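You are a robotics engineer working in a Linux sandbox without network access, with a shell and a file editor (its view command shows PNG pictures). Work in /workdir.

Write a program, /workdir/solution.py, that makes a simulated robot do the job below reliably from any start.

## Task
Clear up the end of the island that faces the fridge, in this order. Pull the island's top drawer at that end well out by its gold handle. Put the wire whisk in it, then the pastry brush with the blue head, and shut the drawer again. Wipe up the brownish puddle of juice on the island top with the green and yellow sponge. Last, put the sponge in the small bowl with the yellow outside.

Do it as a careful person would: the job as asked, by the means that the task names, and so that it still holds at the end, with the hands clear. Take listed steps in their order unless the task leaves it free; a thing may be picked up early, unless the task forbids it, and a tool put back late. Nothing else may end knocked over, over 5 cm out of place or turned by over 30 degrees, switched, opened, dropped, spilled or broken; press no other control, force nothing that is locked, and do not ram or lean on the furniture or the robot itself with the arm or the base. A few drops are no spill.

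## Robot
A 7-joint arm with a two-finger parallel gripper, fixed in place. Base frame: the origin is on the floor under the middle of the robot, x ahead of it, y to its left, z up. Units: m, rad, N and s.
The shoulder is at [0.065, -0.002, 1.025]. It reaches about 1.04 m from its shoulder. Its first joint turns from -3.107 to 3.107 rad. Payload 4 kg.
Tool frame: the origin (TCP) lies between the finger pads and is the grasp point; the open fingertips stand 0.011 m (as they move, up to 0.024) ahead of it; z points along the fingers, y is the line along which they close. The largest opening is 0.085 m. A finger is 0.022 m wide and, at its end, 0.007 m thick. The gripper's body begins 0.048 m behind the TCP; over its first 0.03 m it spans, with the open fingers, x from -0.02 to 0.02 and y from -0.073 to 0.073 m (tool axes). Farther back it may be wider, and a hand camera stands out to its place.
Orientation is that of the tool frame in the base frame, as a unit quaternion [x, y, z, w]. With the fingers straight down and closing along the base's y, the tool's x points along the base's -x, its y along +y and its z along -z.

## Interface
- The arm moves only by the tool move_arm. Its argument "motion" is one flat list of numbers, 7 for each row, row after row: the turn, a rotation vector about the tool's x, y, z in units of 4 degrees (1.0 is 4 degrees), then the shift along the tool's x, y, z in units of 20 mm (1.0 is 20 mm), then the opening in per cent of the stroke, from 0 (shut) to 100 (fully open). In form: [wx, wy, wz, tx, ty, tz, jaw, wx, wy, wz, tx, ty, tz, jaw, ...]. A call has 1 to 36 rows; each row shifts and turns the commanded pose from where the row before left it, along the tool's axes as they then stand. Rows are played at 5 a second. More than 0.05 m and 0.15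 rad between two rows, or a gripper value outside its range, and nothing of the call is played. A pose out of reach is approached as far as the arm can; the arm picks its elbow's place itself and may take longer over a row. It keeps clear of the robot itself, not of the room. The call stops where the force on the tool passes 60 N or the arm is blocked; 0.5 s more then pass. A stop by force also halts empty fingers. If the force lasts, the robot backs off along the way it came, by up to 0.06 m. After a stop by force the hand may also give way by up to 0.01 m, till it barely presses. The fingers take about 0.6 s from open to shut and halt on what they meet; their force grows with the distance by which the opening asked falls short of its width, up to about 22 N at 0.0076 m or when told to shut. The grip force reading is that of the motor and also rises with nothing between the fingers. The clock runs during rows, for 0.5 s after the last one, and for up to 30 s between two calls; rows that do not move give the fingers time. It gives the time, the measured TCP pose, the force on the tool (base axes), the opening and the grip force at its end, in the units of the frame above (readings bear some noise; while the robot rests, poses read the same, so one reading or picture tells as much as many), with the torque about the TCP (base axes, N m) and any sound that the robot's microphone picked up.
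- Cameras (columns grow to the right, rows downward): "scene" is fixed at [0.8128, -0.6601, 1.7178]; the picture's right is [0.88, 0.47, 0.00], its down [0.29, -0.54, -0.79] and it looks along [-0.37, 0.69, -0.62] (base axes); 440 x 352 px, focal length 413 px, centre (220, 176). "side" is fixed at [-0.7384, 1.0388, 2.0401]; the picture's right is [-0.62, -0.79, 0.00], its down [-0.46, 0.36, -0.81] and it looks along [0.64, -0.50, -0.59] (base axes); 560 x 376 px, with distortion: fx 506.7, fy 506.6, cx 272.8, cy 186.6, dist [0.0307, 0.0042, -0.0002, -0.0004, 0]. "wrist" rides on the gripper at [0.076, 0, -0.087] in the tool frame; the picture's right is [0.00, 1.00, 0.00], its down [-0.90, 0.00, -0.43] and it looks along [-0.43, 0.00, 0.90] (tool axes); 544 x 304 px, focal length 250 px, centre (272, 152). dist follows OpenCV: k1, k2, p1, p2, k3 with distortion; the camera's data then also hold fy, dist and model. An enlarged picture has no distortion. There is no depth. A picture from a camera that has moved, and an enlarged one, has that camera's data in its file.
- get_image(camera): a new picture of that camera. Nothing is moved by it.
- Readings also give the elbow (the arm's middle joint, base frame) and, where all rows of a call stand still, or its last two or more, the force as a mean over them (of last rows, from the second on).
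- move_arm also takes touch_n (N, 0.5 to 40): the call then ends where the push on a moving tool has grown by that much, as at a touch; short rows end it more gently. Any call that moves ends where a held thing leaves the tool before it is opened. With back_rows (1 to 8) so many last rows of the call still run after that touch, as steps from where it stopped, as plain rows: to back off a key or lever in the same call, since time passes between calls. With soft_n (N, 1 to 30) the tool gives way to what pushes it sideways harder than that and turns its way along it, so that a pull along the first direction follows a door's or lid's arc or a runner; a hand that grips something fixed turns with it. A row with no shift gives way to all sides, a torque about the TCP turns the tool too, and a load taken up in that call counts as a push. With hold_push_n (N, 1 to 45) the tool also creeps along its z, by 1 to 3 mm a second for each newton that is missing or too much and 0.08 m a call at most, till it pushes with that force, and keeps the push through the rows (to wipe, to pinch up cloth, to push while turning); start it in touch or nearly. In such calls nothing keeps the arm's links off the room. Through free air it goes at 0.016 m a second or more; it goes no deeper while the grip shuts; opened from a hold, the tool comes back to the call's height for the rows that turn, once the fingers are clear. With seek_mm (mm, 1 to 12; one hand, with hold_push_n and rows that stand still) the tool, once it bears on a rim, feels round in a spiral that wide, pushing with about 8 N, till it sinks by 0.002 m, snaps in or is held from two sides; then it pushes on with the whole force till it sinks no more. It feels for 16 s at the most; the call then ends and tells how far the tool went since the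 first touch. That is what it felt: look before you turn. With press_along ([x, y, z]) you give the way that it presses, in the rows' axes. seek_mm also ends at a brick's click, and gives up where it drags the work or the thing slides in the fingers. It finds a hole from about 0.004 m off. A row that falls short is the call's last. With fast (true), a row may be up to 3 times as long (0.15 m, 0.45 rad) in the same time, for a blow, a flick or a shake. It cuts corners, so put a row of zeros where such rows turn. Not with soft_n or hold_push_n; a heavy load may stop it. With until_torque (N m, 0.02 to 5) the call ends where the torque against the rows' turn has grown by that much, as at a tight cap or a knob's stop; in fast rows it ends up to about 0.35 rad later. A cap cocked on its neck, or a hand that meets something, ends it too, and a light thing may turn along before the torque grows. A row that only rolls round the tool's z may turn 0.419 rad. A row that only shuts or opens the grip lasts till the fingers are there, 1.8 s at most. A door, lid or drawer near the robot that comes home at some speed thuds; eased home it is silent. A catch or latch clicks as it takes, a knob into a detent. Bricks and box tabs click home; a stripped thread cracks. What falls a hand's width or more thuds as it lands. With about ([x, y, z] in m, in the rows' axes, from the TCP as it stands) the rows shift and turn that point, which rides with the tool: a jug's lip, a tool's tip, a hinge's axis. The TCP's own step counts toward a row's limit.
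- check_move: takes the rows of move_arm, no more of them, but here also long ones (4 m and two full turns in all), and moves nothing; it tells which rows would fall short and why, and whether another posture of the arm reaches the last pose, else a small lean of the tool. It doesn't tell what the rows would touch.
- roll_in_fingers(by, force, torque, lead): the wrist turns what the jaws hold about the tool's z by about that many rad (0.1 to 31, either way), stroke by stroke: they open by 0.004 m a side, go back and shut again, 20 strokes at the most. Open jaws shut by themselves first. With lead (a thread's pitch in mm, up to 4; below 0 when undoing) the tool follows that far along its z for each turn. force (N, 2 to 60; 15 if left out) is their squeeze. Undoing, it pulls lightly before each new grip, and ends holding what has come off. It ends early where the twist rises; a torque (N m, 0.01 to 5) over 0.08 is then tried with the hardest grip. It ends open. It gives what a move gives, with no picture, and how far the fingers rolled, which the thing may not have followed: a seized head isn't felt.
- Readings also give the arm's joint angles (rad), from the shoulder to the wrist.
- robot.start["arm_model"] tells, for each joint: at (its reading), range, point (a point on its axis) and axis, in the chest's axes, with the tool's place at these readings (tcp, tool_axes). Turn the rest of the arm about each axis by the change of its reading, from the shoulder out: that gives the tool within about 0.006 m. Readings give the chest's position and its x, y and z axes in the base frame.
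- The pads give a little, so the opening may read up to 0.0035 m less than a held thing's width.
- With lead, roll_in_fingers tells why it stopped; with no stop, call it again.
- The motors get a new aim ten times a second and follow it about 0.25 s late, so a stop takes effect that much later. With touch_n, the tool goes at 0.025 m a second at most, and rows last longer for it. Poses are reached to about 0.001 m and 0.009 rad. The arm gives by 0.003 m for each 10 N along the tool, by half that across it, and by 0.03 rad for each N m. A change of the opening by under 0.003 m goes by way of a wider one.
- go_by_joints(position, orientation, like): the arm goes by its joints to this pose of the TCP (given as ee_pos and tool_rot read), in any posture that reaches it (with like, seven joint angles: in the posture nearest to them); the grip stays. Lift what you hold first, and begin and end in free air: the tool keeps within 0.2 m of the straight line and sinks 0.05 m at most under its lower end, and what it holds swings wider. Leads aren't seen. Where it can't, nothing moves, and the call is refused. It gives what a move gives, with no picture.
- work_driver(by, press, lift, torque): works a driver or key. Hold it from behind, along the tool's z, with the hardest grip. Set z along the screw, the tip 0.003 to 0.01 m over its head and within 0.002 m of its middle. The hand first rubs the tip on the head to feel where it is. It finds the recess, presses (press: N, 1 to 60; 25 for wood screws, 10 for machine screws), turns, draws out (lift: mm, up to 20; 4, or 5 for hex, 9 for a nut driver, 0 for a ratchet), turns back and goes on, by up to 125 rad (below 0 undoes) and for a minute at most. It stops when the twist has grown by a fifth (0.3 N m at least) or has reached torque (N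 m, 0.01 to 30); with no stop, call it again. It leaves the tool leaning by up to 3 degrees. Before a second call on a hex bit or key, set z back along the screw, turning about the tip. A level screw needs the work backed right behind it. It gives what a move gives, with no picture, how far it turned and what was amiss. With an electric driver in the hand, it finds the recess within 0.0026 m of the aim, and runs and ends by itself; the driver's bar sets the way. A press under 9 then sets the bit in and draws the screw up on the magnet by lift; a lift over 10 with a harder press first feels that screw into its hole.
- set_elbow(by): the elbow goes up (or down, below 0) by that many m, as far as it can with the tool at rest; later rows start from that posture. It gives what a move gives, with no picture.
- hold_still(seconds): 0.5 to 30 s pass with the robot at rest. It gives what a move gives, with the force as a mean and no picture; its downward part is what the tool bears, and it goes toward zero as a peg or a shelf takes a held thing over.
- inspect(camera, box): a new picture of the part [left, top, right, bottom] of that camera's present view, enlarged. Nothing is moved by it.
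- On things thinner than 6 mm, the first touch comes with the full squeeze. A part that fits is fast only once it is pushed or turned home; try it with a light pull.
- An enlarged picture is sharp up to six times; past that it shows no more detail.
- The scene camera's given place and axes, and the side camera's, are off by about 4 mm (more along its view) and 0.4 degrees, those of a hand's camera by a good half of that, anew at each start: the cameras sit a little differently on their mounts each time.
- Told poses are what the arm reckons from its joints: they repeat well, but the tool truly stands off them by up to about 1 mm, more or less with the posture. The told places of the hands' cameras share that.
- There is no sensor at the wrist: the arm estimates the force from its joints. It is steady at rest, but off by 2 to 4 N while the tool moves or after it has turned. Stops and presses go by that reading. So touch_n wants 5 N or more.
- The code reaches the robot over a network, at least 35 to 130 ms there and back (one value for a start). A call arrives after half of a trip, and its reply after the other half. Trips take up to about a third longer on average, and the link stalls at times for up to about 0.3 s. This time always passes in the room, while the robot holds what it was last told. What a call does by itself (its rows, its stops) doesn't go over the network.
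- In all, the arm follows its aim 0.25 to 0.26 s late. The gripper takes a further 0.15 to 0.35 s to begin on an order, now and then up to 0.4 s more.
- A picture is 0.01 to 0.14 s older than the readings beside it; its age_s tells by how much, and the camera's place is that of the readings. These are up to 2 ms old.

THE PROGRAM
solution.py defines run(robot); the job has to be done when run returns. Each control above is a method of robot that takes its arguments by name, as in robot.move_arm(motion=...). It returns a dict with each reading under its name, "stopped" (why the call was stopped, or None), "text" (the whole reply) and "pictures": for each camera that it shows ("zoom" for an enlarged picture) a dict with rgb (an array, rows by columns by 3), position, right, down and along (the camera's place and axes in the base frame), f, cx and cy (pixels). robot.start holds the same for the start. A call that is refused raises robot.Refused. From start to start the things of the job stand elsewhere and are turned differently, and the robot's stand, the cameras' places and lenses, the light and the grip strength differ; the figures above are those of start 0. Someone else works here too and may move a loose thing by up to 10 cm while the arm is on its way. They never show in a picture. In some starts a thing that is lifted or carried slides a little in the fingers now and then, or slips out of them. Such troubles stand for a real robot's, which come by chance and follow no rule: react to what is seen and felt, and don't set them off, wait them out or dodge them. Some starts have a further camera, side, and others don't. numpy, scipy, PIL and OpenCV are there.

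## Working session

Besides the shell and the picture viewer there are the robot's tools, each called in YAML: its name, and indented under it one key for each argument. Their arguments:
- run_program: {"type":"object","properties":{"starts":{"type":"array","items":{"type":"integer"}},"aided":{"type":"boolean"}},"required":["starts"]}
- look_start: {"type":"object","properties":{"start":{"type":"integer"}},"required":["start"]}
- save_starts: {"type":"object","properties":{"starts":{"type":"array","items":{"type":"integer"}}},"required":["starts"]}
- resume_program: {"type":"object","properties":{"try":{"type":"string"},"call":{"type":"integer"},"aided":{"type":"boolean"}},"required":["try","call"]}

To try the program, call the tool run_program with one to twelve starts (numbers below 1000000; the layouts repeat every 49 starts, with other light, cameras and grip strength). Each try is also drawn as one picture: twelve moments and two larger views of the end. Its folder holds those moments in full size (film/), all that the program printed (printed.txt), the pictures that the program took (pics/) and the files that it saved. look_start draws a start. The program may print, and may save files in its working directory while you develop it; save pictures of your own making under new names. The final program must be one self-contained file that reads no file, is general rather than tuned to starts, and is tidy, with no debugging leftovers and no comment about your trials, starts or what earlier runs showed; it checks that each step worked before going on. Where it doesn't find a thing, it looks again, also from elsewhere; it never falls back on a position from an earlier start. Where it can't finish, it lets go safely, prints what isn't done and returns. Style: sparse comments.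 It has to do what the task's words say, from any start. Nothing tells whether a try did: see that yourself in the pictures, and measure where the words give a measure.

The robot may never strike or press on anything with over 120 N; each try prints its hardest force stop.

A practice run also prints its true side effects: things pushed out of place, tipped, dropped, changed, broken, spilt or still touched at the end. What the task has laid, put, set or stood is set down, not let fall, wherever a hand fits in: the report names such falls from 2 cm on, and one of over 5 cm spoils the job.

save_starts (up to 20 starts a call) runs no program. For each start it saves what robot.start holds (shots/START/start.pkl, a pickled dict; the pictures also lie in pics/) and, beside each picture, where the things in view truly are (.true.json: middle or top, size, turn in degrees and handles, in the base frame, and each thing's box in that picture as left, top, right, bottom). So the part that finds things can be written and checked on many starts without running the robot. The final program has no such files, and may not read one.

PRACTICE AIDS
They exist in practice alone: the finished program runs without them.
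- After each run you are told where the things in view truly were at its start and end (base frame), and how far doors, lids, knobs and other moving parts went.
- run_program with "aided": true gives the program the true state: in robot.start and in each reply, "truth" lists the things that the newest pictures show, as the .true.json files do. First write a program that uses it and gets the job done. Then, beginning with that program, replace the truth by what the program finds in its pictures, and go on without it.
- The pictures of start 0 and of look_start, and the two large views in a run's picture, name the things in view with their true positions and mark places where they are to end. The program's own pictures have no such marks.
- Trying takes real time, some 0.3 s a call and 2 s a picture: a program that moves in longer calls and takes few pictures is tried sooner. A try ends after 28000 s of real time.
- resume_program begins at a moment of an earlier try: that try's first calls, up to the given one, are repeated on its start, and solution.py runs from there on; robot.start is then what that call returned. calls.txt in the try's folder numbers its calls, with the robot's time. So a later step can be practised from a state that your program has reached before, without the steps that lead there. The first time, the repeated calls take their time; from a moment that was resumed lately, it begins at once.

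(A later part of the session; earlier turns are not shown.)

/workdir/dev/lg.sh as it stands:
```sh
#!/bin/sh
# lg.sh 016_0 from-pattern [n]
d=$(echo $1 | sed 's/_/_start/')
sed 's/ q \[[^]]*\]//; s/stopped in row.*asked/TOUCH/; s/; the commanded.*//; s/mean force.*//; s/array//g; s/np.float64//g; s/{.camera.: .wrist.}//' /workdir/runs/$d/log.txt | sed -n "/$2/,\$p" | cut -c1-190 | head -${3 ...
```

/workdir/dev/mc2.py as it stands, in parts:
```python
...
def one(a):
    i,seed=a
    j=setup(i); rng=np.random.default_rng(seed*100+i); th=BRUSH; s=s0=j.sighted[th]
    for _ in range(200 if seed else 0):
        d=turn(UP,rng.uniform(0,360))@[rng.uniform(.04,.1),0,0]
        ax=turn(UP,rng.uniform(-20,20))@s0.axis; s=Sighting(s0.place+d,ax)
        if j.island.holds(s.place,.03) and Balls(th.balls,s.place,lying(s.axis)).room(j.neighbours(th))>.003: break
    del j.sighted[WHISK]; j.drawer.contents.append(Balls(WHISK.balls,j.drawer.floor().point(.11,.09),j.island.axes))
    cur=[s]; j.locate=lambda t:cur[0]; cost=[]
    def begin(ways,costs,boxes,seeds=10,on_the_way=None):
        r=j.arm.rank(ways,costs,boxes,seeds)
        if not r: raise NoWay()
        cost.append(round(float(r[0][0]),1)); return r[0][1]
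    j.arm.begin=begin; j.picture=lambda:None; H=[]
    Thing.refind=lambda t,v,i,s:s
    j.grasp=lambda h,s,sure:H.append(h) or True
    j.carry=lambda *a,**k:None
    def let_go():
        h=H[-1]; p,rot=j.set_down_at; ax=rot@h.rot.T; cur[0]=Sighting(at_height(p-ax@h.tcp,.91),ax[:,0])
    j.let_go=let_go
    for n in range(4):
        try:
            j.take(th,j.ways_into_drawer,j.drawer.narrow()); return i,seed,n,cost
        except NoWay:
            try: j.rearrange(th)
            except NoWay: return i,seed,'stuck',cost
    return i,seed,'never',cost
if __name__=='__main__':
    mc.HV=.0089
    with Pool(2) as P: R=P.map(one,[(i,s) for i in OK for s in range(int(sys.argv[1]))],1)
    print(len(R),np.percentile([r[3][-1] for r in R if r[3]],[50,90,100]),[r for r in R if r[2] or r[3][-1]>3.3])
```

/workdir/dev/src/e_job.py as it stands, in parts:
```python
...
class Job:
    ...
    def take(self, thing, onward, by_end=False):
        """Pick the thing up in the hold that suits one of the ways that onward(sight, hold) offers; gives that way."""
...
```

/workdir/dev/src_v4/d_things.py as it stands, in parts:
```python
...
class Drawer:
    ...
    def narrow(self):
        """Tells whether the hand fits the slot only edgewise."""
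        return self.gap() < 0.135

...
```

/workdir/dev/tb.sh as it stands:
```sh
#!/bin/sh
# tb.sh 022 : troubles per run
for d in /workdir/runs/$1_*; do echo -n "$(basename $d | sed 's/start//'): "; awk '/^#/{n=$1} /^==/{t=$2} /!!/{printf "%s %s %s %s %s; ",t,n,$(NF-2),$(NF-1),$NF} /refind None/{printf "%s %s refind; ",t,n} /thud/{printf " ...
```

run_program:
  starts: [1059,400,401,402,403,404,406,407,408,411,413,414]
  aided: true

```text
start 1059: the program ran to its end; ended at 318 s after 123 calls; force stops 0; side effects: none; picture: runs/045_start1059/film.png
truly, at the start (base frame, m): left top drawer middle [0.793, -0.151, 0.766], slid to 0.0 (shut 0.0, open 0.46); whisk middle [0.696, 0.209, 0.937], turned 135.0 degrees; pastry brush middle [0.486, -0.07, 0.916], turned -92.0 degrees; sponge middle [0.626, -0.155, 0.926]; cereal bowl middle [0.927, 0.086, 0.944], turned 151.0 degrees
truly, at the end (base frame, m): left top drawer middle [0.793, -0.151, 0.766], slid to 0.0 (shut 0.0, open 0.46); whisk middle [0.771, 0.029, 0.769], turned 134.0 degrees; pastry brush middle [0.685, -0.182, 0.748], turned -44.0 degrees; sponge middle [0.929, 0.087, 0.951]; cereal bowl middle [0.927, 0.086, 0.944], turned 151.0 degrees; lemon middle [1.11, 0.05, 0.938], turned -45.0 degrees; apple middle [0.939, 0.392, 0.955], turned -45.0 degrees; serving bowl middle [0.969, 0.375, 0.96], turned -45.0 degrees; orange middle [1.007, 0.367, 0.956], turned -6.0 degrees; water jug middle [1.145, 0.198, 1.015], turned -105.0 degrees; kitchen scale middle [1.089, -0.141, 0.919], turned -45.0 degrees
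truly, parts that move: left top drawer slides from 0 (shut) to 460 (open) mm: 0 at the start, 0 to 397.4 on the way, 0 at the end; left pantry door turns from 0 (shut) to 95 (open) degrees: 0 at the start, 0 to 0 on the way, 0 at the end; right pantry door turns from 0 (shut) to 105 (open) degrees: 0 at the start, 0 to 0 on the way, 0 at the end; dial turns from 0 (shut) to 355 (open) degrees: 0 at the start, 0 to 0 on the way, 0 at the end
21 19 22 21 12 19 9 All done.

start 400: the program ran to its end; ended at 360 s after 151 calls; force stops 0; side effects: none; picture: runs/045_start400/film.png
truly, at the start (base frame, m): left top drawer middle [0.568, 0.554, 0.766], slid to 0.0 (shut 0.0, open 0.46); whisk middle [0.22, 0.77, 0.937], turned 90.0 degrees; pastry brush middle [0.323, 0.444, 0.916], turned 2.0 degrees; sponge middle [0.216, 0.553, 0.926]; cereal bowl middle [0.448, 0.812, 0.944], turned -86.0 degrees
truly, at the end (base frame, m): left top drawer middle [0.568, 0.554, 0.766], slid to 0.0 (shut 0.0, open 0.46); whisk middle [0.452, 0.671, 0.769], turned 179.0 degrees; pastry brush middle [0.5, 0.454, 0.748], turned -180.0 degrees; sponge middle [0.451, 0.82, 0.952]; cereal bowl middle [0.448, 0.812, 0.944], turned -86.0 degrees; lemon middle [0.65, 0.92, 0.938], turned 0.0 degrees; apple middle [0.287, 1.041, 0.955], turned 0.0 degrees; serving bowl middle [0.32, 1.05, 0.96], turned 0.0 degrees; orange middle [0.353, 1.071, 0.956], turned 39.0 degrees; water jug middle [0.57, 1.05, 1.015], turned -60.0 degrees; kitchen scale middle [0.77, 0.77, 0.919], turned 0.0 degrees
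truly, parts that move: left top drawer slides from 0 (shut) to 460 (open) mm: 0 at the start, 0 to 400.8 on the way, 0 at the end; kitchen scale tare button slides from 0 (shut) to 2 (open) mm: -0 at the start, -0 to -0 on the way, -0 at the end; right pantry door turns from 0 (shut) to 105 (open) degrees: 0 at the start, 0 to 0 on the way, 0 at the end; left pantry door turns from 0 (shut) to 95 (open) degrees: 0 at the start, 0 to 0 on the way, 0 at the end; dial turns from 0 (shut) to 355 (open) degrees: 0 at the start, 0 to 0 on the way, 0 at the end
29 22 25 32 11 22 10 All done.

start 401: the program ran to its end; ended at 327 s after 140 calls; force stops 0; side effects: none; picture: runs/045_start401/film.png
truly, at the start (base frame, m): left top drawer middle [0.618, 0.504, 0.766], slid to 0.0 (shut 0.0, open 0.46); whisk middle [0.27, 0.72, 0.937], turned 90.0 degrees; pastry brush middle [0.319, 0.368, 0.916], turned -20.0 degrees; sponge middle [0.307, 0.492, 0.926]; cereal bowl middle [0.502, 0.732, 0.944], turned 149.0 degrees
truly, at the end (base frame, m): left top drawer middle [0.618, 0.504, 0.766], slid to 0.0001 (shut 0.0, open 0.46); whisk middle [0.466, 0.621, 0.769], turned 179.0 degrees; pastry brush middle [0.449, 0.407, 0.748], turned 0.0 degrees; sponge middle [0.504, 0.736, 0.951]; cereal bowl middle [0.502, 0.732, 0.944], turned 149.0 degrees; lemon middle [0.7, 0.87, 0.938], turned 0.0 degrees; apple middle [0.337, 0.991, 0.955], turned 0.0 degrees; serving bowl middle [0.37, 1.0, 0.96], turned 0.0 degrees; orange middle [0.403, 1.021, 0.956], turned 39.0 degrees; water jug middle [0.62, 1.0, 1.015], turned -60.0 degrees; kitchen scale middle [0.82, 0.72, 0.919], turned 0.0 degrees
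truly, parts that move: left top drawer slides from 0 (shut) to 460 (open) mm: 0 at the start, 0 to 400.6 on the way, 0.1 at the end; kitchen scale tare button slides from 0 (shut) to 2 (open) mm: -0 at the start, -0 to -0 on the way, -0 at the end; left pantry door turns from 0 (shut) to 95 (open) degrees: 0 at the start, 0 to 0 on the way, 0 at the end; right pantry door turns from 0 (shut) to 105 (open) degrees: 0 at the start, 0 to 0 on the way, 0 at the end
26 21 25 28 11 19 10 All done.

start 402: the program ran to its end; ended at 382 s after 146 calls; force stops 0; side effects: whisk was let fall 4 cm into its place; picture: runs/045_start402/film.png
truly, at the start (base frame, m): left top drawer middle [0.368, 0.554, 0.766], slid to 0.0 (shut 0.0, open 0.46); whisk middle [0.003, 0.696, 0.937], turned 74.0 degrees; pastry brush middle [0.149, 0.457, 0.916], turned -178.0 degrees; sponge middle [0.025, 0.386, 0.926]; cereal bowl middle [0.18, 0.785, 0.944], turned -107.0 degrees
truly, at the end (base frame, m): left top drawer middle [0.368, 0.554, 0.766], slid to 0.0 (shut 0.0, open 0.46); whisk middle [0.214, 0.527, 0.769], turned 79.0 degrees; pastry brush middle [0.337, 0.493, 0.748], turned 97.0 degrees; sponge middle [0.18, 0.786, 0.95]; cereal bowl middle [0.18, 0.785, 0.944], turned -107.0 degrees; apple middle [0.087, 1.041, 0.955], turned 0.0 degrees; serving bowl middle [0.12, 1.05, 0.96], turned 0.0 degrees; lemon middle [0.45, 0.92, 0.938], turned 0.0 degrees; orange middle [0.153, 1.071, 0.956], turned 39.0 degrees; water jug middle [0.37, 1.05, 1.015], turned -60.0 degrees
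truly, parts that move: left top drawer slides from 0 (shut) to 460 (open) mm: 0 at the start, 0 to 132.5 on the way, 0 at the end; right pantry door turns from 0 (shut) to 105 (open) degrees: 0 at the start, 0 to 0 on the way, 0 at the end; left pantry door turns from 0 (shut) to 95 (open) degrees: 0 at the start, 0 to 0 on the way, 0 at the end; kitchen scale tare button slides from 0 (shut) to 2 (open) mm: -0 at the start, -0 to -0 on the way, -0 at the end
36 22 27 23 10 19 9 All done.

start 403: the program ran to its end; ended at 341 s after 138 calls; force stops 0; side effects: none; picture: runs/045_start403/film.png
truly, at the start (base frame, m): left top drawer middle [0.793, -0.151, 0.766], slid to 0.0 (shut 0.0, open 0.46); whisk middle [0.622, 0.21, 0.937], turned 41.0 degrees; pastry brush middle [0.595, -0.059, 0.916], turned 141.0 degrees; sponge middle [0.535, -0.148, 0.926]; cereal bowl middle [0.832, 0.142, 0.944], turned -68.0 degrees
truly, at the end (base frame, m): left top drawer middle [0.793, -0.151, 0.766], slid to 0.0 (shut 0.0, open 0.46); whisk middle [0.761, 0.051, 0.769], turned -46.0 degrees; pastry brush middle [0.675, -0.171, 0.748], turned 135.0 degrees; sponge middle [0.833, 0.141, 0.951]; cereal bowl middle [0.832, 0.142, 0.944], turned -68.0 degrees; apple middle [0.939, 0.392, 0.955], turned -45.0 degrees; serving bowl middle [0.969, 0.375, 0.96], turned -45.0 degrees; orange middle [1.007, 0.367, 0.956], turned -6.0 degrees; lemon middle [1.11, 0.05, 0.938], turned -45.0 degrees; water jug middle [1.145, 0.198, 1.015], turned -105.0 degrees
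truly, parts that move: left top drawer slides from 0 (shut) to 460 (open) mm: 0 at the start, 0 to 403.6 on the way, 0 at the end; kitchen scale tare button slides from 0 (shut) to 2 (open) mm: -0 at the start, -0 to -0 on the way, -0 at the end; left pantry door turns from 0 (shut) to 95 (open) degrees: 0 at the start, 0 to 0 on the way, 0 at the end; right pantry door turns from 0 (shut) to 105 (open) degrees: 0 at the start, 0 to 0 on the way, 0 at the end
25 20 35 17 11 20 10 All done.

start 404: the program ran to its end; ended at 309 s after 130 calls; force stops 0; side effects: none; picture: runs/045_start404/film.png
truly, at the start (base frame, m): left top drawer middle [0.618, 0.504, 0.766], slid to 0.0 (shut 0.0, open 0.46); whisk middle [0.27, 0.72, 0.937], turned 90.0 degrees; pastry brush middle [0.408, 0.36, 0.916], turned 23.0 degrees; sponge middle [0.264, 0.511, 0.926]; cereal bowl middle [0.516, 0.764, 0.944], turned 96.0 degrees
truly, at the end (base frame, m): left top drawer middle [0.618, 0.504, 0.766], slid to 0.0 (shut 0.0, open 0.46); whisk middle [0.503, 0.621, 0.769], turned 179.0 degrees; pastry brush middle [0.482, 0.405, 0.748], turned 0.0 degrees; sponge middle [0.521, 0.772, 0.953]; cereal bowl middle [0.516, 0.764, 0.944], turned 96.0 degrees; lemon middle [0.7, 0.87, 0.938], turned 0.0 degrees; apple middle [0.337, 0.991, 0.955], turned 0.0 degrees; serving bowl middle [0.37, 1.0, 0.96], turned 0.0 degrees; orange middle [0.403, 1.021, 0.956], turned 39.0 degrees; water jug middle [0.62, 1.0, 1.015], turned -60.0 degrees; kitchen scale middle [0.82, 0.72, 0.919], turned 0.0 degrees
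truly, parts that move: left top drawer slides from 0 (shut) to 460 (open) mm: 0 at the start, 0 to 401.6 on the way, 0 at the end; left pantry door turns from 0 (shut) to 95 (open) degrees: 0 at the start, 0 to 0 on the way, 0 at the end; right pantry door turns from 0 (shut) to 105 (open) degrees: 0 at the start, 0 to 0 on the way, 0 at the end; kitchen scale tare button slides from 0 (shut) to 2 (open) mm: -0 at the start, -0 to -0 on the way, -0 at the end; dial turns from 0 (shut) to 355 (open) degrees: 0 at the start, 0 to 0 on the way, 0 at the end
23 21 25 18 11 22 10 All done.

start 406: the program ran to its end; ended at 313 s after 124 calls; force stops 0; side effects: none; picture: runs/045_start406/film.png
truly, at the start (base frame, m): left top drawer middle [0.793, -0.08, 0.766], slid to 0.0 (shut 0.0, open 0.46); whisk middle [0.7, 0.318, 0.937], turned 45.0 degrees; pastry brush middle [0.643, -0.05, 0.916], turned 138.0 degrees; sponge middle [0.595, 0.122, 0.926]; cereal bowl middle [0.847, 0.204, 0.944], turned 76.0 degrees
truly, at the end (base frame, m): left top drawer middle [0.793, -0.08, 0.766], slid to 0.0002 (shut 0.0, open 0.46); whisk middle [0.766, 0.107, 0.769], turned 134.0 degrees; pastry brush middle [0.599, -0.026, 0.748], turned 135.0 degrees; sponge middle [0.847, 0.207, 0.951]; cereal bowl middle [0.847, 0.204, 0.944], turned 76.0 degrees; apple middle [0.939, 0.463, 0.955], turned -45.0 degrees; serving bowl middle [0.969, 0.446, 0.96], turned -45.0 degrees; orange middle [1.007, 0.438, 0.956], turned -6.0 degrees; lemon middle [1.11, 0.121, 0.938], turned -45.0 degrees; water jug middle [1.145, 0.269, 1.015], turned -105.0 degrees
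truly, parts that move: left top drawer slides from 0 (shut) to 460 (open) mm: 0 at the start, 0 to 396.9 on the way, 0.2 at the end; kitchen scale tare button slides from 0 (shut) to 2 (open) mm: -0 at the start, -0 to -0 on the way, -0 at the end; left pantry door turns from 0 (shut) to 95 (open) degrees: 0 at the start, 0 to 0 on the way, 0 at the end; right pantry door turns from 0 (shut) to 105 (open) degrees: 0 at the start, 0 to 0 on the way, 0 at the end
22 19 23 19 12 19 10 All done.

start 407: the program ran to its end; ended at 304 s after 135 calls; force stops 0; side effects: none; picture: runs/045_start407/film.png
truly, at the start (base frame, m): left top drawer middle [0.418, 0.604, 0.766], slid to 0.0 (shut 0.0, open 0.46); whisk middle [0.07, 0.82, 0.937], turned 90.0 degrees; pastry brush middle [0.309, 0.501, 0.916], turned -27.0 degrees; sponge middle [0.033, 0.529, 0.926]; cereal bowl middle [0.276, 0.841, 0.944], turned -89.0 degrees
truly, at the end (base frame, m): left top drawer middle [0.418, 0.604, 0.766], slid to 0.0 (shut 0.0, open 0.46); whisk middle [0.265, 0.526, 0.769], turned 179.0 degrees; pastry brush middle [0.424, 0.503, 0.748], turned 0.0 degrees; sponge middle [0.277, 0.849, 0.952]; cereal bowl middle [0.276, 0.841, 0.944], turned -89.0 degrees; lemon middle [0.5, 0.97, 0.938], turned 0.0 degrees; apple middle [0.137, 1.091, 0.955], turned 0.0 degrees; serving bowl middle [0.17, 1.1, 0.96], turned 0.0 degrees; kitchen scale middle [0.62, 0.82, 0.919], turned 0.0 degrees; orange middle [0.203, 1.121, 0.956], turned 39.0 degrees
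truly, parts that move: left top drawer slides from 0 (shut) to 460 (open) mm: 0 at the start, 0 to 182.5 on the way, 0 at the end; kitchen scale tare button slides from 0 (shut) to 2 (open) mm: -0 at the start, -0 to -0 on the way, -0 at the end; right pantry door turns from 0 (shut) to 105 (open) degrees: 0 at the start, 0 to 0 on the way, 0 at the end; left pantry door turns from 0 (shut) to 95 (open) degrees: 0 at the start, 0 to 0 on the way, 0 at the end
20 23 23 23 11 23 12 All done.

start 408: the program ran to its end; ended at 355 s after 142 calls; force stops 0; side effects: none; picture: runs/045_start408/film.png
truly, at the start (base frame, m): left top drawer middle [0.568, 0.554, 0.766], slid to 0.0 (shut 0.0, open 0.46); whisk middle [0.18, 0.767, 0.937], turned -90.0 degrees; pastry brush middle [0.235, 0.473, 0.916], turned -178.0 degrees; sponge middle [0.486, 0.48, 0.926]; cereal bowl middle [0.356, 0.783, 0.944], turned -10.0 degrees
truly, at the end (base frame, m): left top drawer middle [0.568, 0.554, 0.766], slid to 0.0004 (shut 0.0, open 0.46); whisk middle [0.397, 0.667, 0.769], turned -1.0 degrees; pastry brush middle [0.467, 0.457, 0.748], turned 0.0 degrees; sponge middle [0.356, 0.787, 0.951]; cereal bowl middle [0.356, 0.783, 0.944], turned -10.0 degrees; apple middle [0.287, 1.041, 0.955], turned 0.0 degrees; serving bowl middle [0.32, 1.05, 0.96], turned 0.0 degrees; orange middle [0.353, 1.071, 0.956], turned 39.0 degrees
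truly, parts that move: left top drawer slides from 0 (shut) to 460 (open) mm: 0 at the start, 0 to 399.1 on the way, 0.4 at the end; kitchen scale tare button slides from 0 (shut) to 2 (open) mm: -0 at the start, -0 to -0 on the way, -0 at the end; left pantry door turns from 0 (shut) to 95 (open) degrees: 0 at the start, 0 to 0 on the way, 0 at the end; right pantry door turns from 0 (shut) to 105 (open) degrees: 0 at the start, 0 to 0 on the way, 0 at the end
37 19 21 23 12 21 9 All done.

start 411: the program ran to its end; ended at 393 s after 165 calls; force stops 0; side effects: whisk was let fall 2 cm into its place; picture: runs/045_start411/film.png
truly, at the start (base frame, m): left top drawer middle [0.468, 0.554, 0.766], slid to 0.0 (shut 0.0, open 0.46); whisk middle [0.12, 0.77, 0.937], turned 90.0 degrees; pastry brush middle [0.132, 0.402, 0.916], turned 48.0 degrees; sponge middle [0.17, 0.56, 0.926]; cereal bowl middle [0.347, 0.792, 0.944], turned -116.0 degrees
truly, at the end (base frame, m): left top drawer middle [0.468, 0.554, 0.766], slid to 0.0 (shut 0.0, open 0.46); whisk middle [0.504, 0.528, 0.769], turned 81.0 degrees; pastry brush middle [0.407, 0.478, 0.786], turned 81.0 degrees; sponge middle [0.35, 0.795, 0.951]; cereal bowl middle [0.347, 0.792, 0.944], turned -116.0 degrees; lemon middle [0.55, 0.92, 0.938], turned 0.0 degrees; serving bowl middle [0.22, 1.05, 0.96], turned 0.0 degrees; apple middle [0.187, 1.041, 0.955], turned 0.0 degrees; water jug middle [0.47, 1.05, 1.015], turned -60.0 degrees; orange middle [0.253, 1.071, 0.956], turned 39.0 degrees; kitchen scale middle [0.67, 0.77, 0.919], turned 0.0 degrees
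truly, parts that move: left top drawer slides from 0 (shut) to 460 (open) mm: 0 at the start, 0 to 132.5 on the way, 0 at the end; right pantry door turns from 0 (shut) to 105 (open) degrees: 0 at the start, 0 to 0 on the way, 0 at the end; left pantry door turns from 0 (shut) to 95 (open) degrees: 0 at the start, 0 to 0 on the way, 0 at the end
27 18 23 56 10 21 10 All done.

start 413: the program ran to its end; ended at 324 s after 127 calls; force stops 0; side effects: none; picture: runs/045_start413/film.png
truly, at the start (base frame, m): left top drawer middle [0.793, 0.061, 0.766], slid to 0.0 (shut 0.0, open 0.46); whisk middle [0.677, 0.455, 0.937], turned -118.0 degrees; pastry brush middle [0.528, 0.223, 0.916], turned 70.0 degrees; sponge middle [0.651, 0.113, 0.926]; cereal bowl middle [0.844, 0.356, 0.944], turned 116.0 degrees
truly, at the end (base frame, m): left top drawer middle [0.793, 0.061, 0.766], slid to 0.0 (shut 0.0, open 0.46); whisk middle [0.668, 0.174, 0.769], turned -46.0 degrees; pastry brush middle [0.651, 0.067, 0.748], turned 135.0 degrees; sponge middle [0.847, 0.357, 0.951]; cereal bowl middle [0.844, 0.356, 0.944], turned 116.0 degrees; apple middle [0.939, 0.604, 0.955], turned -45.0 degrees; serving bowl middle [0.969, 0.587, 0.96], turned -45.0 degrees; orange middle [1.007, 0.579, 0.956], turned -6.0 degrees; lemon middle [1.11, 0.262, 0.938], turned -45.0 degrees; water jug middle [1.146, 0.41, 1.015], turned -105.0 degrees
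truly, parts that move: left top drawer slides from 0 (shut) to 460 (open) mm: 0 at the start, 0 to 297 on the way, 0 at the end; kitchen scale tare button slides from 0 (shut) to 2 (open) mm: -0 at the start, -0 to -0 on the way, -0 at the end; right pantry door turns from 0 (shut) to 105 (open) degrees: 0 at the start, 0 to 0 on the way, 0 at the end; left pantry door turns from 0 (shut) to 95 (open) degrees: 0 at the start, 0 to 0 on the way, 0 at the end
23 20 28 18 10 19 9 All done.

start 414: the program ran to its end; ended at 372 s after 152 calls; force stops 0; side effects: none; picture: runs/045_start414/film.png
truly, at the start (base frame, m): left top drawer middle [0.722, 0.203, 0.766], slid to 0.0 (shut 0.0, open 0.46); whisk middle [0.634, 0.588, 0.937], turned -145.0 degrees; pastry brush middle [0.384, 0.293, 0.916], turned 146.0 degrees; sponge middle [0.449, 0.455, 0.926]; cereal bowl middle [0.802, 0.431, 0.944], turned 142.0 degrees
truly, at the end (base frame, m): left top drawer middle [0.722, 0.203, 0.766], slid to 0.0 (shut 0.0, open 0.46); whisk middle [0.543, 0.267, 0.768], turned -35.0 degrees; pastry brush middle [0.66, 0.135, 0.748], turned -43.0 degrees; sponge middle [0.804, 0.433, 0.951]; cereal bowl middle [0.802, 0.431, 0.944], turned 142.0 degrees; lemon middle [1.039, 0.403, 0.938], turned -45.0 degrees; kitchen scale middle [1.018, 0.212, 0.919], turned -45.0 degrees; water jug middle [1.075, 0.552, 1.015], turned -105.0 degrees; serving bowl middle [0.898, 0.728, 0.96], turned -45.0 degrees; apple middle [0.868, 0.745, 0.955], turned -45.0 degrees; orange middle [0.936, 0.72, 0.956], turned -6.0 degrees; kitchen scale tare button middle [0.996, 0.112, 0.929], slid to -0.0 (shut 0.0, open 0.002)
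truly, parts that move: left top drawer slides from 0 (shut) to 460 (open) mm: 0 at the start, 0 to 197.1 on the way, 0 at the end; kitchen scale tare button slides from 0 (shut) to 2 (open) mm: -0 at the start, -0 to -0 on the way, -0 at the end; right pantry door turns from 0 (shut) to 105 (open) degrees: 0 at the start, 0 to 0 on the way, 0 at the end; left pantry door turns from 0 (shut) to 95 (open) degrees: 0 at the start, 0 to 0 on the way, 0 at the end
29 19 23 37 13 22 9 All done.
```

```bash
cd /workdir/dev; ./tb.sh 045; for d in ../runs/045_*; do echo -n "$(basename $d | cut -c10-): "; sed -n '/== survey/,/== open/p' $d/log.txt | grep "touch_n': 6" | sed 's/.*} \[[^,]*, [^,]*, \([0-9.]*\)\].*/\1/' | tr '\n' ' '; done; echo; ./lg.sh 045_402 '== whisk' 60 | grep -v -e rank -e follow_bowl -e go_b -e get_image | sed -n '/touch_n.: 8/,/== brush/p' | cut -c1-140 | head -20;  ./lg.sh 045_411 '== brush' 140 | grep -v -e rank -e follow_bowl -e go_b -e get_image | sed -n '/touch_n.: 7/,/== shut/p' | cut -c1-140 | tail -14
```

```text
045_1059: brush #79 brush slipped out; 
045_400: 
045_401: 
045_402: whisk #81 refind; whisk #81 refind; whisk #81 refind; whisk #81 refind; whisk #81 refind; whisk #83 refind; whisk #83 refind; whisk #83 refind; whisk #83 refind; whisk #83 refind; 
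045_403: 
045_404: 
045_406: 
045_407: 
045_408: 
045_411: brush #74 no way there; 
045_413: whisk #49 refind; 
045_414: brush #85 into the drawer; 
1059: 0.9341 0.9341 400: 0.9342 0.9342 401: 0.9344 0.9344 402: 0.9333 0.9331 403: 0.9342 0.934 404: 0.933 0.9332 406: 0.9337 0.9338 407: 0.9338 0.9337 408: 0.9344 0.9345 411: 0.9346 0.9351 413: 0.9338 0.9339 414: 0.9343 0.9344 
#68 192.5 move 9 {'touch_n': 8} [-0.0249, 0.5929, 0.9355] F [0.7, 0.5, 0.7] w 0.0464 0.1  
   > refind (([-0.0173,  0.6251,  0.909 ]), ([0.316 , 0.9488, 0.    ]), 0.66) 0.1s
   MOVED 70 whisk [-0.001  0.697  0.937] by [-4.  1.  0.] in tool [-104.    2.   25.] 75.0
#70 194.3 move 2  [-0.0253, 0.5931, 0.9363] F [0.0, -0.1, 3.2] w 0.0205 37.8  
   MOVED 71 whisk [0.001 0.696 1.02 ] by [ 2. -1. 83.] in tool [-103.    1.   26.] 75.0
#71 196.9 move 6  [-0.024, 0.5926, 1.0204] F [-0.6, 1.7, -1.7] w 0.0205 37.7  
   MOVED 72 whisk [0.315 0.284 1.025] by [ 314. -412.    5.] in tool [-103.    2.   26.] -1.0
#72 200.7 move 16  [0.2089, 0.2817, 1.0242] F [2.3, -0.1, 2.4] w 0.0205 38.0  
   MOVED 73 whisk [0.288 0.342 0.843] by [ -27.   58. -182.] in tool [-104.    1.   26.] 35.0
#73 208.6 move 36 {'touch_n': 7} [0.2085, 0.2831, 0.8847] F [0.2, -0.5, -1.0] w 0.0205 37.5  
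   MOVED 74 whisk [0.223 0.394 0.804] by [-65.  52. -39.] in tool [-103.    1.   26.] 81.0
#74 213.9 move 25 {'touch_n': 7} [0.2088, 0.2944, 0.8394] F [-0.9, 0.0, 0.1] w 0.0205 37.3  TOUCH
   MOVED 75 whisk [0.214 0.395 0.769] by [ -9.   1. -35.] in tool [-108.   -1.   61.] 79.0
#75 215.3 move 2  [0.2084, 0.2936, 0.8405] F [-1.3, -0.6, 1.0] w 0.0305 0.0  
#76 219.8 move 19  [0.2092, 0.2848, 1.0226] F [-0.6, 1.0, -1.4] w 0.0305 0.0  
#77 222.3 move 8  [0.2323, 0.2388, 1.0284] F [0.1, -1.1, 0.0] w 0.0853 0.1  
#79 226.4 move 8  [0.2681, 0.228, 1.0823] F [3.1, -1.2, -0.6] w 0.0853 0.0  
   > in drawer whisk None
   > refind None 0.1s
   > refind None 0.1s
#135 336.5 move 8  [0.5234, 0.2227, 0.941] F [-1.0, 1.3, -2.4] w 0.0852 0.0  
#137 340.9 move 12  [0.4796, 0.4695, 1.1615] F [0.7, 0.3, -1.9] w 0.0852 0.0  
#139 344.6 move 8  [0.3144, 0.5723, 1.1037] F [0.0, 1.1, -2.1] w 0.0852 0.0  
#141 347.2 move 8  [0.1838, 0.5172, 1.1631] F [0.1, 0.2, -2.8] w 0.0852 0.1  
   > locate (([0.1707, 0.5604, 0.9105]), ([-1.    , -0.0012,  0.    ]), 1.0) 0.5s
   > resting ((0.91), (0.0)) 0.0s
#144 356.6 move 12  [0.1757, 0.5608, 1.0204] F [-0.1, 1.5, -3.4] w 0.0852 0.1  
   > refind (([0.1707, 0.5604, 0.9105]), ([-1.    , -0.0012,  0.    ]), 0.83) 0.1s
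#147 359.2 move 2  [0.1766, 0.5602, 0.9808] F [0.6, 1.0, -2.9] w 0.0852 0.1  
#148 361.4 move 8 {'touch_n': 8} [0.1762, 0.5601, 0.9407] F [-0.7, -0.8, 1.4] w 0.0852 0.0  
   > refind (([0.1707, 0.5604, 0.9105]), ([-1.    , -0.0012,  0.    ]), 0.83) 0.2s
#150 363.5 move 2  [0.1771, 0.5606, 0.9447] F [0.8, -0.3, 6.2] w 0.0353 9.7  
   MOVED 151 sponge [0.168 0.56  0.942] by [-1.  0. 16.] in tool [-4. -0. 25.] None
#151 364.5 move 2  [0.1764, 0.5602, 0.9662] F [0.1, -0.4, 0.5] w 0.0343 8.1  
```

```bash
cd /workdir/dev; ./lg.sh 045_411 '== brush' 200 | sed '/== shut/q' | grep -v -e rank -e follow_bowl -e go_b -e get_image | tail -22 | cut -c1-140; sed -e 's/th=BRUSH;/th=TH;/; s/    del j.sighted\[WHISK\].*/    if th is BRUSH: del j.sighted[WHISK]; j.drawer.contents.append(Balls(WHISK.balls,j.drawer.floor().point(.25,.08),lying(j.island.v)))/; s/for i in OK for/for i in (2,10,19) for/; s/    mc.HV=.0089/    mc.HV=.0089; TH=eval(sys.argv[2])/' mc2.py > mc3.py; python3 - <<'E'
import re
s=open('mc3.py').read()
s=s.replace("j.take(th,j.ways_into_drawer,j.drawer.narrow()); return i,seed,n,cost","w=j.take(th,j.ways_into_drawer,j.drawer.narrow()); return i,seed,n,[round(float(w[-1][0][2]-.742),3)]")
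s=s[:s.index("    print(len(R)")]+"    print(' '.join(f'{r[0]}/{r[1]}:{r[2]}:{r[3][-1:]}' for r in R))\n"
open('mc3.py','w').write(s)
E
time timeout 500 python3 mc3.py 4 WHISK
```

```text
   > refind (([0.1473, 0.4258, 0.9105]), ([0.937 , 0.3494, 0.    ]), 0.79) 0.1s
#110 276.5 move 2  [0.0781, 0.4, 0.972] F [-0.3, 0.0, -0.7] w 0.0461 0.1  
#111 278.7 move 8 {'touch_n': 8} [0.0796, 0.401, 0.9351] F [-1.7, -1.5, 6.1] w 0.0463 0.4  
   > refind (([0.1474, 0.4256, 0.9105]), ([0.9383, 0.3458, 0.    ]), 0.78) 0.2s
#113 280.6 move 2  [0.0785, 0.401, 0.9373] F [-1.3, -2.2, 10.1] w 0.0175 21.5  
   MOVED 114 pastry brush [0.15  0.425 0.937] by [ 1. -2. 21.] in tool [55.  1. 54.] 20.0
#114 281.6 move 2  [0.0802, 0.3996, 0.9592] F [0.3, -1.3, -1.5] w 0.0175 21.7  
   MOVED 115 pastry brush [0.475 0.282 0.945] by [ 325. -143.    8.] in tool [55.  0. 55.] 0.0
#115 285.4 move 16  [0.4002, 0.2823, 0.9674] F [0.2, -1.0, 1.4] w 0.0175 21.9  
   MOVED 116 pastry brush [0.42  0.343 0.825] by [ -55.   61. -120.] in tool [56. -0. 54.] 71.0
#116 293.2 move 36 {'touch_n': 7} [0.4, 0.2837, 0.8712] F [1.1, 0.9, 0.2] w 0.0175 21.5  
   MOVED 117 pastry brush [0.407 0.344 0.794] by [-13.   1. -31.] in tool [59. -1. 49.] 82.0
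#117 295.9 move 14 {'touch_n': 7} [0.3992, 0.2878, 0.8457] F [-1.2, 2.2, -3.0] w 0.0175 21.9  TOUCH
   MOVED 118 pastry brush [0.407 0.345 0.789] by [ 0.  1. -5.] in tool [61. -1. 54.] 82.0
#118 297.3 move 2  [0.3994, 0.2874, 0.8465] F [-1.1, -0.5, -1.6] w 0.0295 0.0  
   MOVED 119 pastry brush [0.407 0.346 0.787] by [ 0.  1. -2.] in tool [-80. -64. 162.] 81.0
#119 301.4 move 17  [0.4008, 0.282, 0.9671] F [-2.2, -0.7, -2.9] w 0.0295 0.1  
#120 303.8 move 8  [0.3624, 0.1839, 0.9772] F [-0.3, 0.8, -1.3] w 0.0847 0.0  
#122 309.4 move 10  [0.3699, 0.2287, 1.0813] F [-1.6, -1.3, -1.9] w 0.0852 0.1  
   > in drawer brush None
   > refind (([0.4092, 0.3375, 0.7419]), ([0.1349, 0.9909, 0.    ]), 0.52) 0.1s
== shut
2/0:0:[0.082] 2/1:0:[0.082] 2/2:0:[0.079] 2/3:0:[0.082] 10/0:0:[0.104] 10/1:0:[0.079] 10/2:0:[0.079] 10/3:0:[0.079] 19/0:0:[0.082] 19/1:0:[0.066] 19/2:0:[0.082] 19/3:0:[0.082]
real	1m44.201s
user	3m4.872s
sys	0m5.096s
```

```bash
cd /workdir/dev; ls; cat mk.sh; wc -l src/*; grep -n "0.11" src/d_things.py
```

```text
cal.pkl
common.py
data.py
e1.py
e2.py
e3.py
e4.py
e5.py
e6.py
e7.py
e8.py
e9.py
ed.py
kin0.py
lg.sh
lib0.py
m_scene.png
m_side.png
m_wrist.png
mc.out
mc.py
mc2.py
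mc3.py
mk.sh
mont.py
mos.py
p.out
pv.py
r1.py
rbase.py
rfull.py
src
src_v1
src_v2
src_v3
src_v4
t10.py
t11.py
t12.py
t13.py
t14.py
t15.py
t16.py
t17.py
t18.py
t19.py
t2.py
t20.py
t21.py
t22.py
t23.py
t24.py
t25.py
t26.py
t27.py
t28.py
t29.py
t3.py
t30.py
t31.py
t32.py
t33.py
t34.py
t35.py
t36.py
t37.py
t38.py
t39.py
t4.py
t40.py
t41.py
t42.py
t43.py
t44.py
t45.py
t46.py
t47.py
t48.py
t49.py
t5.py
t50.py
t51.py
t6.py
t7.py
t8.py
t9.py
tab.py
tb.sh
tr.py
uv.py
v.png
wv.py
x1.py
x2.py
x3.py
x4.py
x5.py
#!/bin/sh
cd /workdir/dev
if [ -z "$1" ]; then cat src/[a-y]_*.py > ../solution.py
elif [ "$1" = full ]; then cat src/[a-z]_*.py rfull.py $2 > ../solution.py
else (cat src/[a-z]_*.py rbase.py $2; echo "STEPS=[globals().get('x_'+s,s) for s in '$1'.split()]") > ../solution.py; fi
python3 -m py_compile ../solution.py && rm -rf ../__pycache__
  340 src/a_motion.py
  245 src/b_view.py
  254 src/c_find.py
  214 src/d_things.py
  567 src/e_job.py
   23 src/f_run.py
   34 src/z_devlog.py
 1677 total
213:            if room > 0.002 and way[-1][0][2] < floor.top + 0.11:
```

```bash
cd /workdir/dev; cat src/d_things.py
```

```text
# ---------------------------------------------------------------- the things' shapes

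@dataclass(eq=False)
class Thing:
    """A thing to pick up, in its own axes about the place that its finder gives."""
    name: str
    find: Callable
    shade: Callable     # marks the gripped part in a picture
    span: tuple         # that part's ends,
    width: float        # its width
    height: float       # and the height of its outline
    grips: tuple        # places to grip along it, the best first
    openings: tuple
    squeezed: float     # opening that holds it
    sole: float         # height of the fingertips over its underside
    pitch: float        # best lean of the tool along it
    balls: np.ndarray

    @property
    def middle(self):
        return (self.balls[:, 0].min() + self.balls[:, 0].max()) / 2

    def refind(self, view, surface, sight):
        """A closer fit of the gripped part, or None where it no longer lies as sighted."""
        flat = Map(view, surface, sight.place[2] - surface.top + self.height, 0.001, sight.place, 0.16)
        shade = np.where(flat.on_top, blur(self.shade(flat), 1.2), np.nan)
        xs, half = np.linspace(*self.span, 40), self.width / 2

        def fit(pose):
            inside = flat.strip(shade, pose, xs, np.linspace(0.001 - half, half - 0.001, 7))
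            beside = flat.strip(shade, pose, xs, np.outer([-1, 1], [half + 0.002, half + 0.005]).ravel())
            contrast = inside.mean(0) - beside.mean(0)
            return np.nanmean(contrast) if np.isfinite(contrast).sum() > 10 else 0.0

        best, score = climb(fit, [*flat.grid.half, np.arctan2(sight.axis @ surface.v, sight.axis @ surface.u)])
        along = np.array([np.cos(best[2]), np.sin(best[2]), 0])
        abreast = best - along * ((best[:2] - flat.grid.half) @ along[:2])
        found = flat.sighting(abreast, fit(abreast))
        found.place, found.axis = at_height(found.place, sight.place[2]), unit(at_height(found.axis, sight.axis[2]))
        close = np.linalg.norm(found.place - sight.place) < 0.01 and found.axis @ sight.axis > 0.99
        return found if close and found.score > max(0.33, 0.75 * score) else None

    def resting(self, sight, neighbours):
        """The sighting, raised and tipped where the thing lies across a neighbour."""
        own, props = Balls(self.balls, sight.place, lying(sight.axis)), np.zeros(len(self.balls))
        for other in neighbours:
            apart, touch = own.centres[:, None] - other.centres, own.radii[:, None] + other.radii
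            aside = np.linalg.norm(apart[..., :2], axis=-1)
            rise = np.sqrt(np.maximum(touch ** 2 - aside ** 2, 0)) - apart[..., 2]
            props = np.maximum(props, (rise * (aside < other.radii + 0.002)).max(1))
        x = self.balls[:, 0] - self.grips[0]
        slope = min(np.linspace(-0.4, 0.4, 41), key=lambda k: (props - k * x).max())
        return Sighting(sight.place + UP * (props - slope * self.balls[:, 0]).max(), unit(sight.axis + UP * slope))


WHISK = Thing("whisk", find_whisk, Colours.steeliness, (-0.052, 0.052), 0.019, 0.015, (0.025, -0.01), (0.046, 0.032),
              0.0, 0.0015, 10, np.r_[np.linspace([-0.06, 0, 0.0095, 0.0095], [0.06, 0, 0.018, 0.0095], 9),
                                     np.linspace([0.08, 0, 0.02, 0.012], [0.19, 0, 0.028, 0.028], 6)])
BRUSH = Thing("brush", find_brush, Colours.woodenness, (-0.09, 0.04), 0.019, 0.007, (0.0, 0.025, -0.03), (0.046, 0.032),
              0.0, -0.003, 0, np.r_[np.linspace([-0.095, 0, 0.009, 0.009], [0.04, 0, 0.009, 0.009], 10),
                                    np.linspace([0.055, 0.01, 0.009, 0.009], [0.095, 0.01, 0.009, 0.009], 4),
                                    np.linspace([0.055, -0.01, 0.009, 0.009], [0.095, -0.01, 0.009, 0.009], 4)])
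SPONGE = Thing("sponge", find_sponge, Colours.sponginess, (-0.04, 0.04), 0.06, 0.032, (0.0,), (0.085, 0.072),
               0.032, 0.006, 28, np.array([(x, y, 0.016, 0.016) for x in np.linspace(-0.031, 0.031, 5)
                                           for y in (-0.015, 0.015)]))
BOWL_BALLS = np.array([(r * np.cos(a), r * np.sin(a), z, 0.005) for a in np.radians(np.arange(0, 360, 10))
                       for r, z in ((0.072, 0.064), (0.066, 0.046), (0.054, 0.028))])


@dataclass
class Hold:
    """A way to hold a thing: the tool's pose in the thing's axes."""
    thing: Thing
    tcp: np.ndarray
    rot: np.ndarray
    pitch: float
    roll: float
    opening: float
    cost: float = 0.0

    def pose(self, place, axes):
        return place + axes @ self.tcp, axes @ self.rot

    def approach(self, sight, distance):
        """The pose so far short of the grip."""
        p, rot = self.pose(sight.place, lying(sight.axis))
        return p + turn(sight.axis, self.roll) @ UP * distance, rot

    def load(self):
        """The thing's balls in the tool frame."""
        return np.c_[(self.thing.balls[:, :3] - self.tcp) @ self.rot, self.thing.balls[:, 3]]

    def with_hand(self):
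        return np.r_[self.load(), hand_balls(self.thing.squeezed or self.thing.width + 0.01)]


def holds(thing, sight, neighbours, by_end):
    """For each lean of the tool, the hold that best keeps clear of the neighbours."""
    for flip, pitch, roll in itertools.product((1, -1), (-28, -14, 0, 14, 28, 42), (0, 14, -14, 28, -28, 40, -40)):
        rot = turn([1, 0, 0], roll) @ frame(-UP, np.array([flip, 0, 0])) @ turn([0, 1, 0], pitch)
        grips, best_pitch = ([thing.balls[0, 0] + 0.03], 10 + 30 * flip) if by_end else (thing.grips, thing.pitch)
        clear = []
        for (i, grip), (j, opening) in itertools.product(enumerate(grips), enumerate(thing.openings)):
            point = np.array([grip, 0, min(thing.height, 0.02)])
            depth = max(Balls(hand_balls(w), point, rot).reach(-UP) for w in (opening, thing.squeezed or thing.width))
            hold = Hold(thing, point + rot[:, 2] * (depth + thing.sole) / rot[2, 2], rot, pitch, roll, opening)
            room = Balls(hand_balls(opening), *hold.approach(sight, 0)).room(neighbours)
            hold.cost = (abs(pitch - best_pitch) / 50 + 0.3 * (pitch < 0) + abs(roll) * (2 - j) / 40
                         + 2 * (abs(roll) > 30) + 0.2 * (i + j) + 100 * max(0, 0.008 - room))
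            clear += [hold] * bool(room > -0.008)
        if clear:
            yield min(clear, key=lambda hold: hold.cost)


class Drawer:
    """Its parts are measured from the middle of the handle, in the island's axes."""

    FACE, INSIDE, FLOOR = 0.027, 0.048, -0.053

    def __init__(self, island, handle):
        self.island, self.home, self.out = island, handle, 0.0
        self.contents = []

    def handle(self, out=None):
        return self.home - self.island.v * (self.out if out is None else out)

    def box(self, low, high):
        return Box(low, high, self.handle(), self.island.axes)

    def bulk(self):
        return self.box([-0.395, self.FACE, -0.085], [0.395, self.out + self.INSIDE, 0.07])

    def walls(self):
        return [self.box([-0.395, self.FACE, -0.085], [0.395, self.INSIDE, 0.07]),
                self.box([-0.38, self.INSIDE, -0.06], [0.38, 0.06, 0.04]),
                self.box([-0.38, self.INSIDE, -0.06], [-0.348, 0.6, 0.04]),
                self.box([0.348, self.INSIDE, -0.06], [0.38, 0.6, 0.04]),
                self.island.box([0, 0, -0.03], [3, 1, 0])]

    def gap(self):
        """Width of the slot between the front and the top's edge."""
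        return -self.island.local(self.handle())[1] - self.INSIDE

    def narrow(self):
        """Tells whether the hand fits the slot only edgewise."""
        return self.gap() < 0.135

    def floor(self):
        return Island(self.handle() + self.island.axes @ [-0.348, 0.06, self.FLOOR], self.island.u, (0.696, 0.45))

    def free_run(self):
        """How far it can come out before its front meets the robot's pedestal."""
        edge = np.linspace([-0.395, self.FACE, -0.08], [0.395, self.FACE, -0.08], 400) @ self.island.axes.T
        return next((out for out in np.arange(0, 0.46, 0.002) if PLATE.distance(self.handle(out) + edge).min() < 0.001),
                    0.46)

    def inside(self, view):
        """The view, cut down to what shows through the slot."""
        front = [self.handle() + self.island.axes @ [u, self.INSIDE + 0.004, 0.07] for u in (-0.36, 0.36)]
        for z in (0, -0.03):
            edge = [self.island.point(self.island.local(p)[0], -0.004, z) for p in front]
            view.open = view.open & view.outline(np.array(front + edge))
        return view

    def note_contents(self, view):
        floor = self.floor()
        flat = Map(view, floor, 0.01, 0.003)
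        odd = ((np.abs(flat.red) > 0.15) | (np.abs(flat.yellow) > 0.2)) & flat.seen
        for blob in blobs(morph(odd & floor.holds(flat.grid.points, 0.015), cv2.MORPH_OPEN, 5), 60):
            at = floor.local(flat.grid.points[blob])
            self.contents.append(floor.box(at.min(0) - [0, 0.05, 0.01], at.max(0) + [0, 0.05, 0.03]))

    def sink_in(self, hold, side):
        """Descents, with costs, that lay the utensil along the slot. A leaning hand lays it farther back."""
        island, thing, floor, gap, balls = self.island, hold.thing, self.floor(), self.gap(), hold.with_hand()
        lanes = [gap / 2] if gap < 0.2 else [0.085, gap - 0.09]
        for lean, u, lane in itertools.product((0, 14), np.arange(0.045, 0.32, 0.035), lanes):
            axes = turn(island.u, lean) @ lying(side * island.u) @ turn([1, 0, 0], -hold.roll)
            p, rot = hold.pose(floor.point(u + np.ptp(thing.balls[:, 0]) / 2 - side * thing.middle, 0), axes)
            knuckles = island.local(p - 0.068 * rot[:, 2])
            gate = p + island.axes @ [0, -lane - knuckles[1], -0.038 - knuckles[2]]
            hand = Balls(balls, gate, rot)
            rise, sink = island.top + 0.03 + hand.reach(-UP), -floor.top - hand.reach(-UP)
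            down = gate + sink * (0.4 * island.v * (gap < 0.2) - UP)
            room = min(hand.room(self.walls(), rise * UP), hand.room(self.walls(), down - gate))
            if room > 0.001:
                cost = lane + (0.4 * (lean > 0) if thing is BRUSH else 0.4 * (lean == 0 and gap < 0.2) + u)
                yield cost + 30 * max(0, 0.02 - room), [(gate + rise * UP, rot), (gate, rot), (down, rot)]

    def swing_in(self, hold, side):
        """Descents, with costs, in which the head dips into the slot and swings under the top."""
        floor, walls, balls, middle = self.floor(), self.walls(), hold.with_hand(), self.gap() / 2 - 0.012

        def tool(swing, dip, roll=0):
            heading = turn(UP, side * swing) @ floor.u * side
            return lying(heading) @ turn([0, 1, 0], dip) @ turn([1, 0, 0], side * roll - hold.roll) @ hold.rot

        def descent(u, back, swing, dip, roll):
            rest = Balls(balls, np.zeros(3), tool(swing, dip - 2, roll)).reach(-UP)
            way = [(floor.point(u, middle, 0.225), tool(0, 0)), (floor.point(u, middle - 0.005, 0.15), tool(5, 20)),
                   (floor.point(u, (middle + back) / 2, 0.128), tool(swing, 20, roll)),
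                   (floor.point(u, back, rest), tool(swing, dip, roll))]
            room = room_along(balls, way, walls)
            return 200 * max(0, 0.007 - room) + 30 * rest, room, way

        first = np.array([middle + 0.01, 75, 18, 0])
        fit = optimize.minimize(lambda x: descent(0.35, *x)[0], first, method="Nelder-Mead", options={
            "initial_simplex": first + np.eye(5, 4) * [0.015, -15, 6, 15], "maxfev": 60}).x
        for u in np.arange(0.1, 0.38, 0.045):
            cost, room, way = descent(u, *fit)
            if room > 0.002 and way[-1][0][2] < floor.top + 0.11:
                yield cost, way
```

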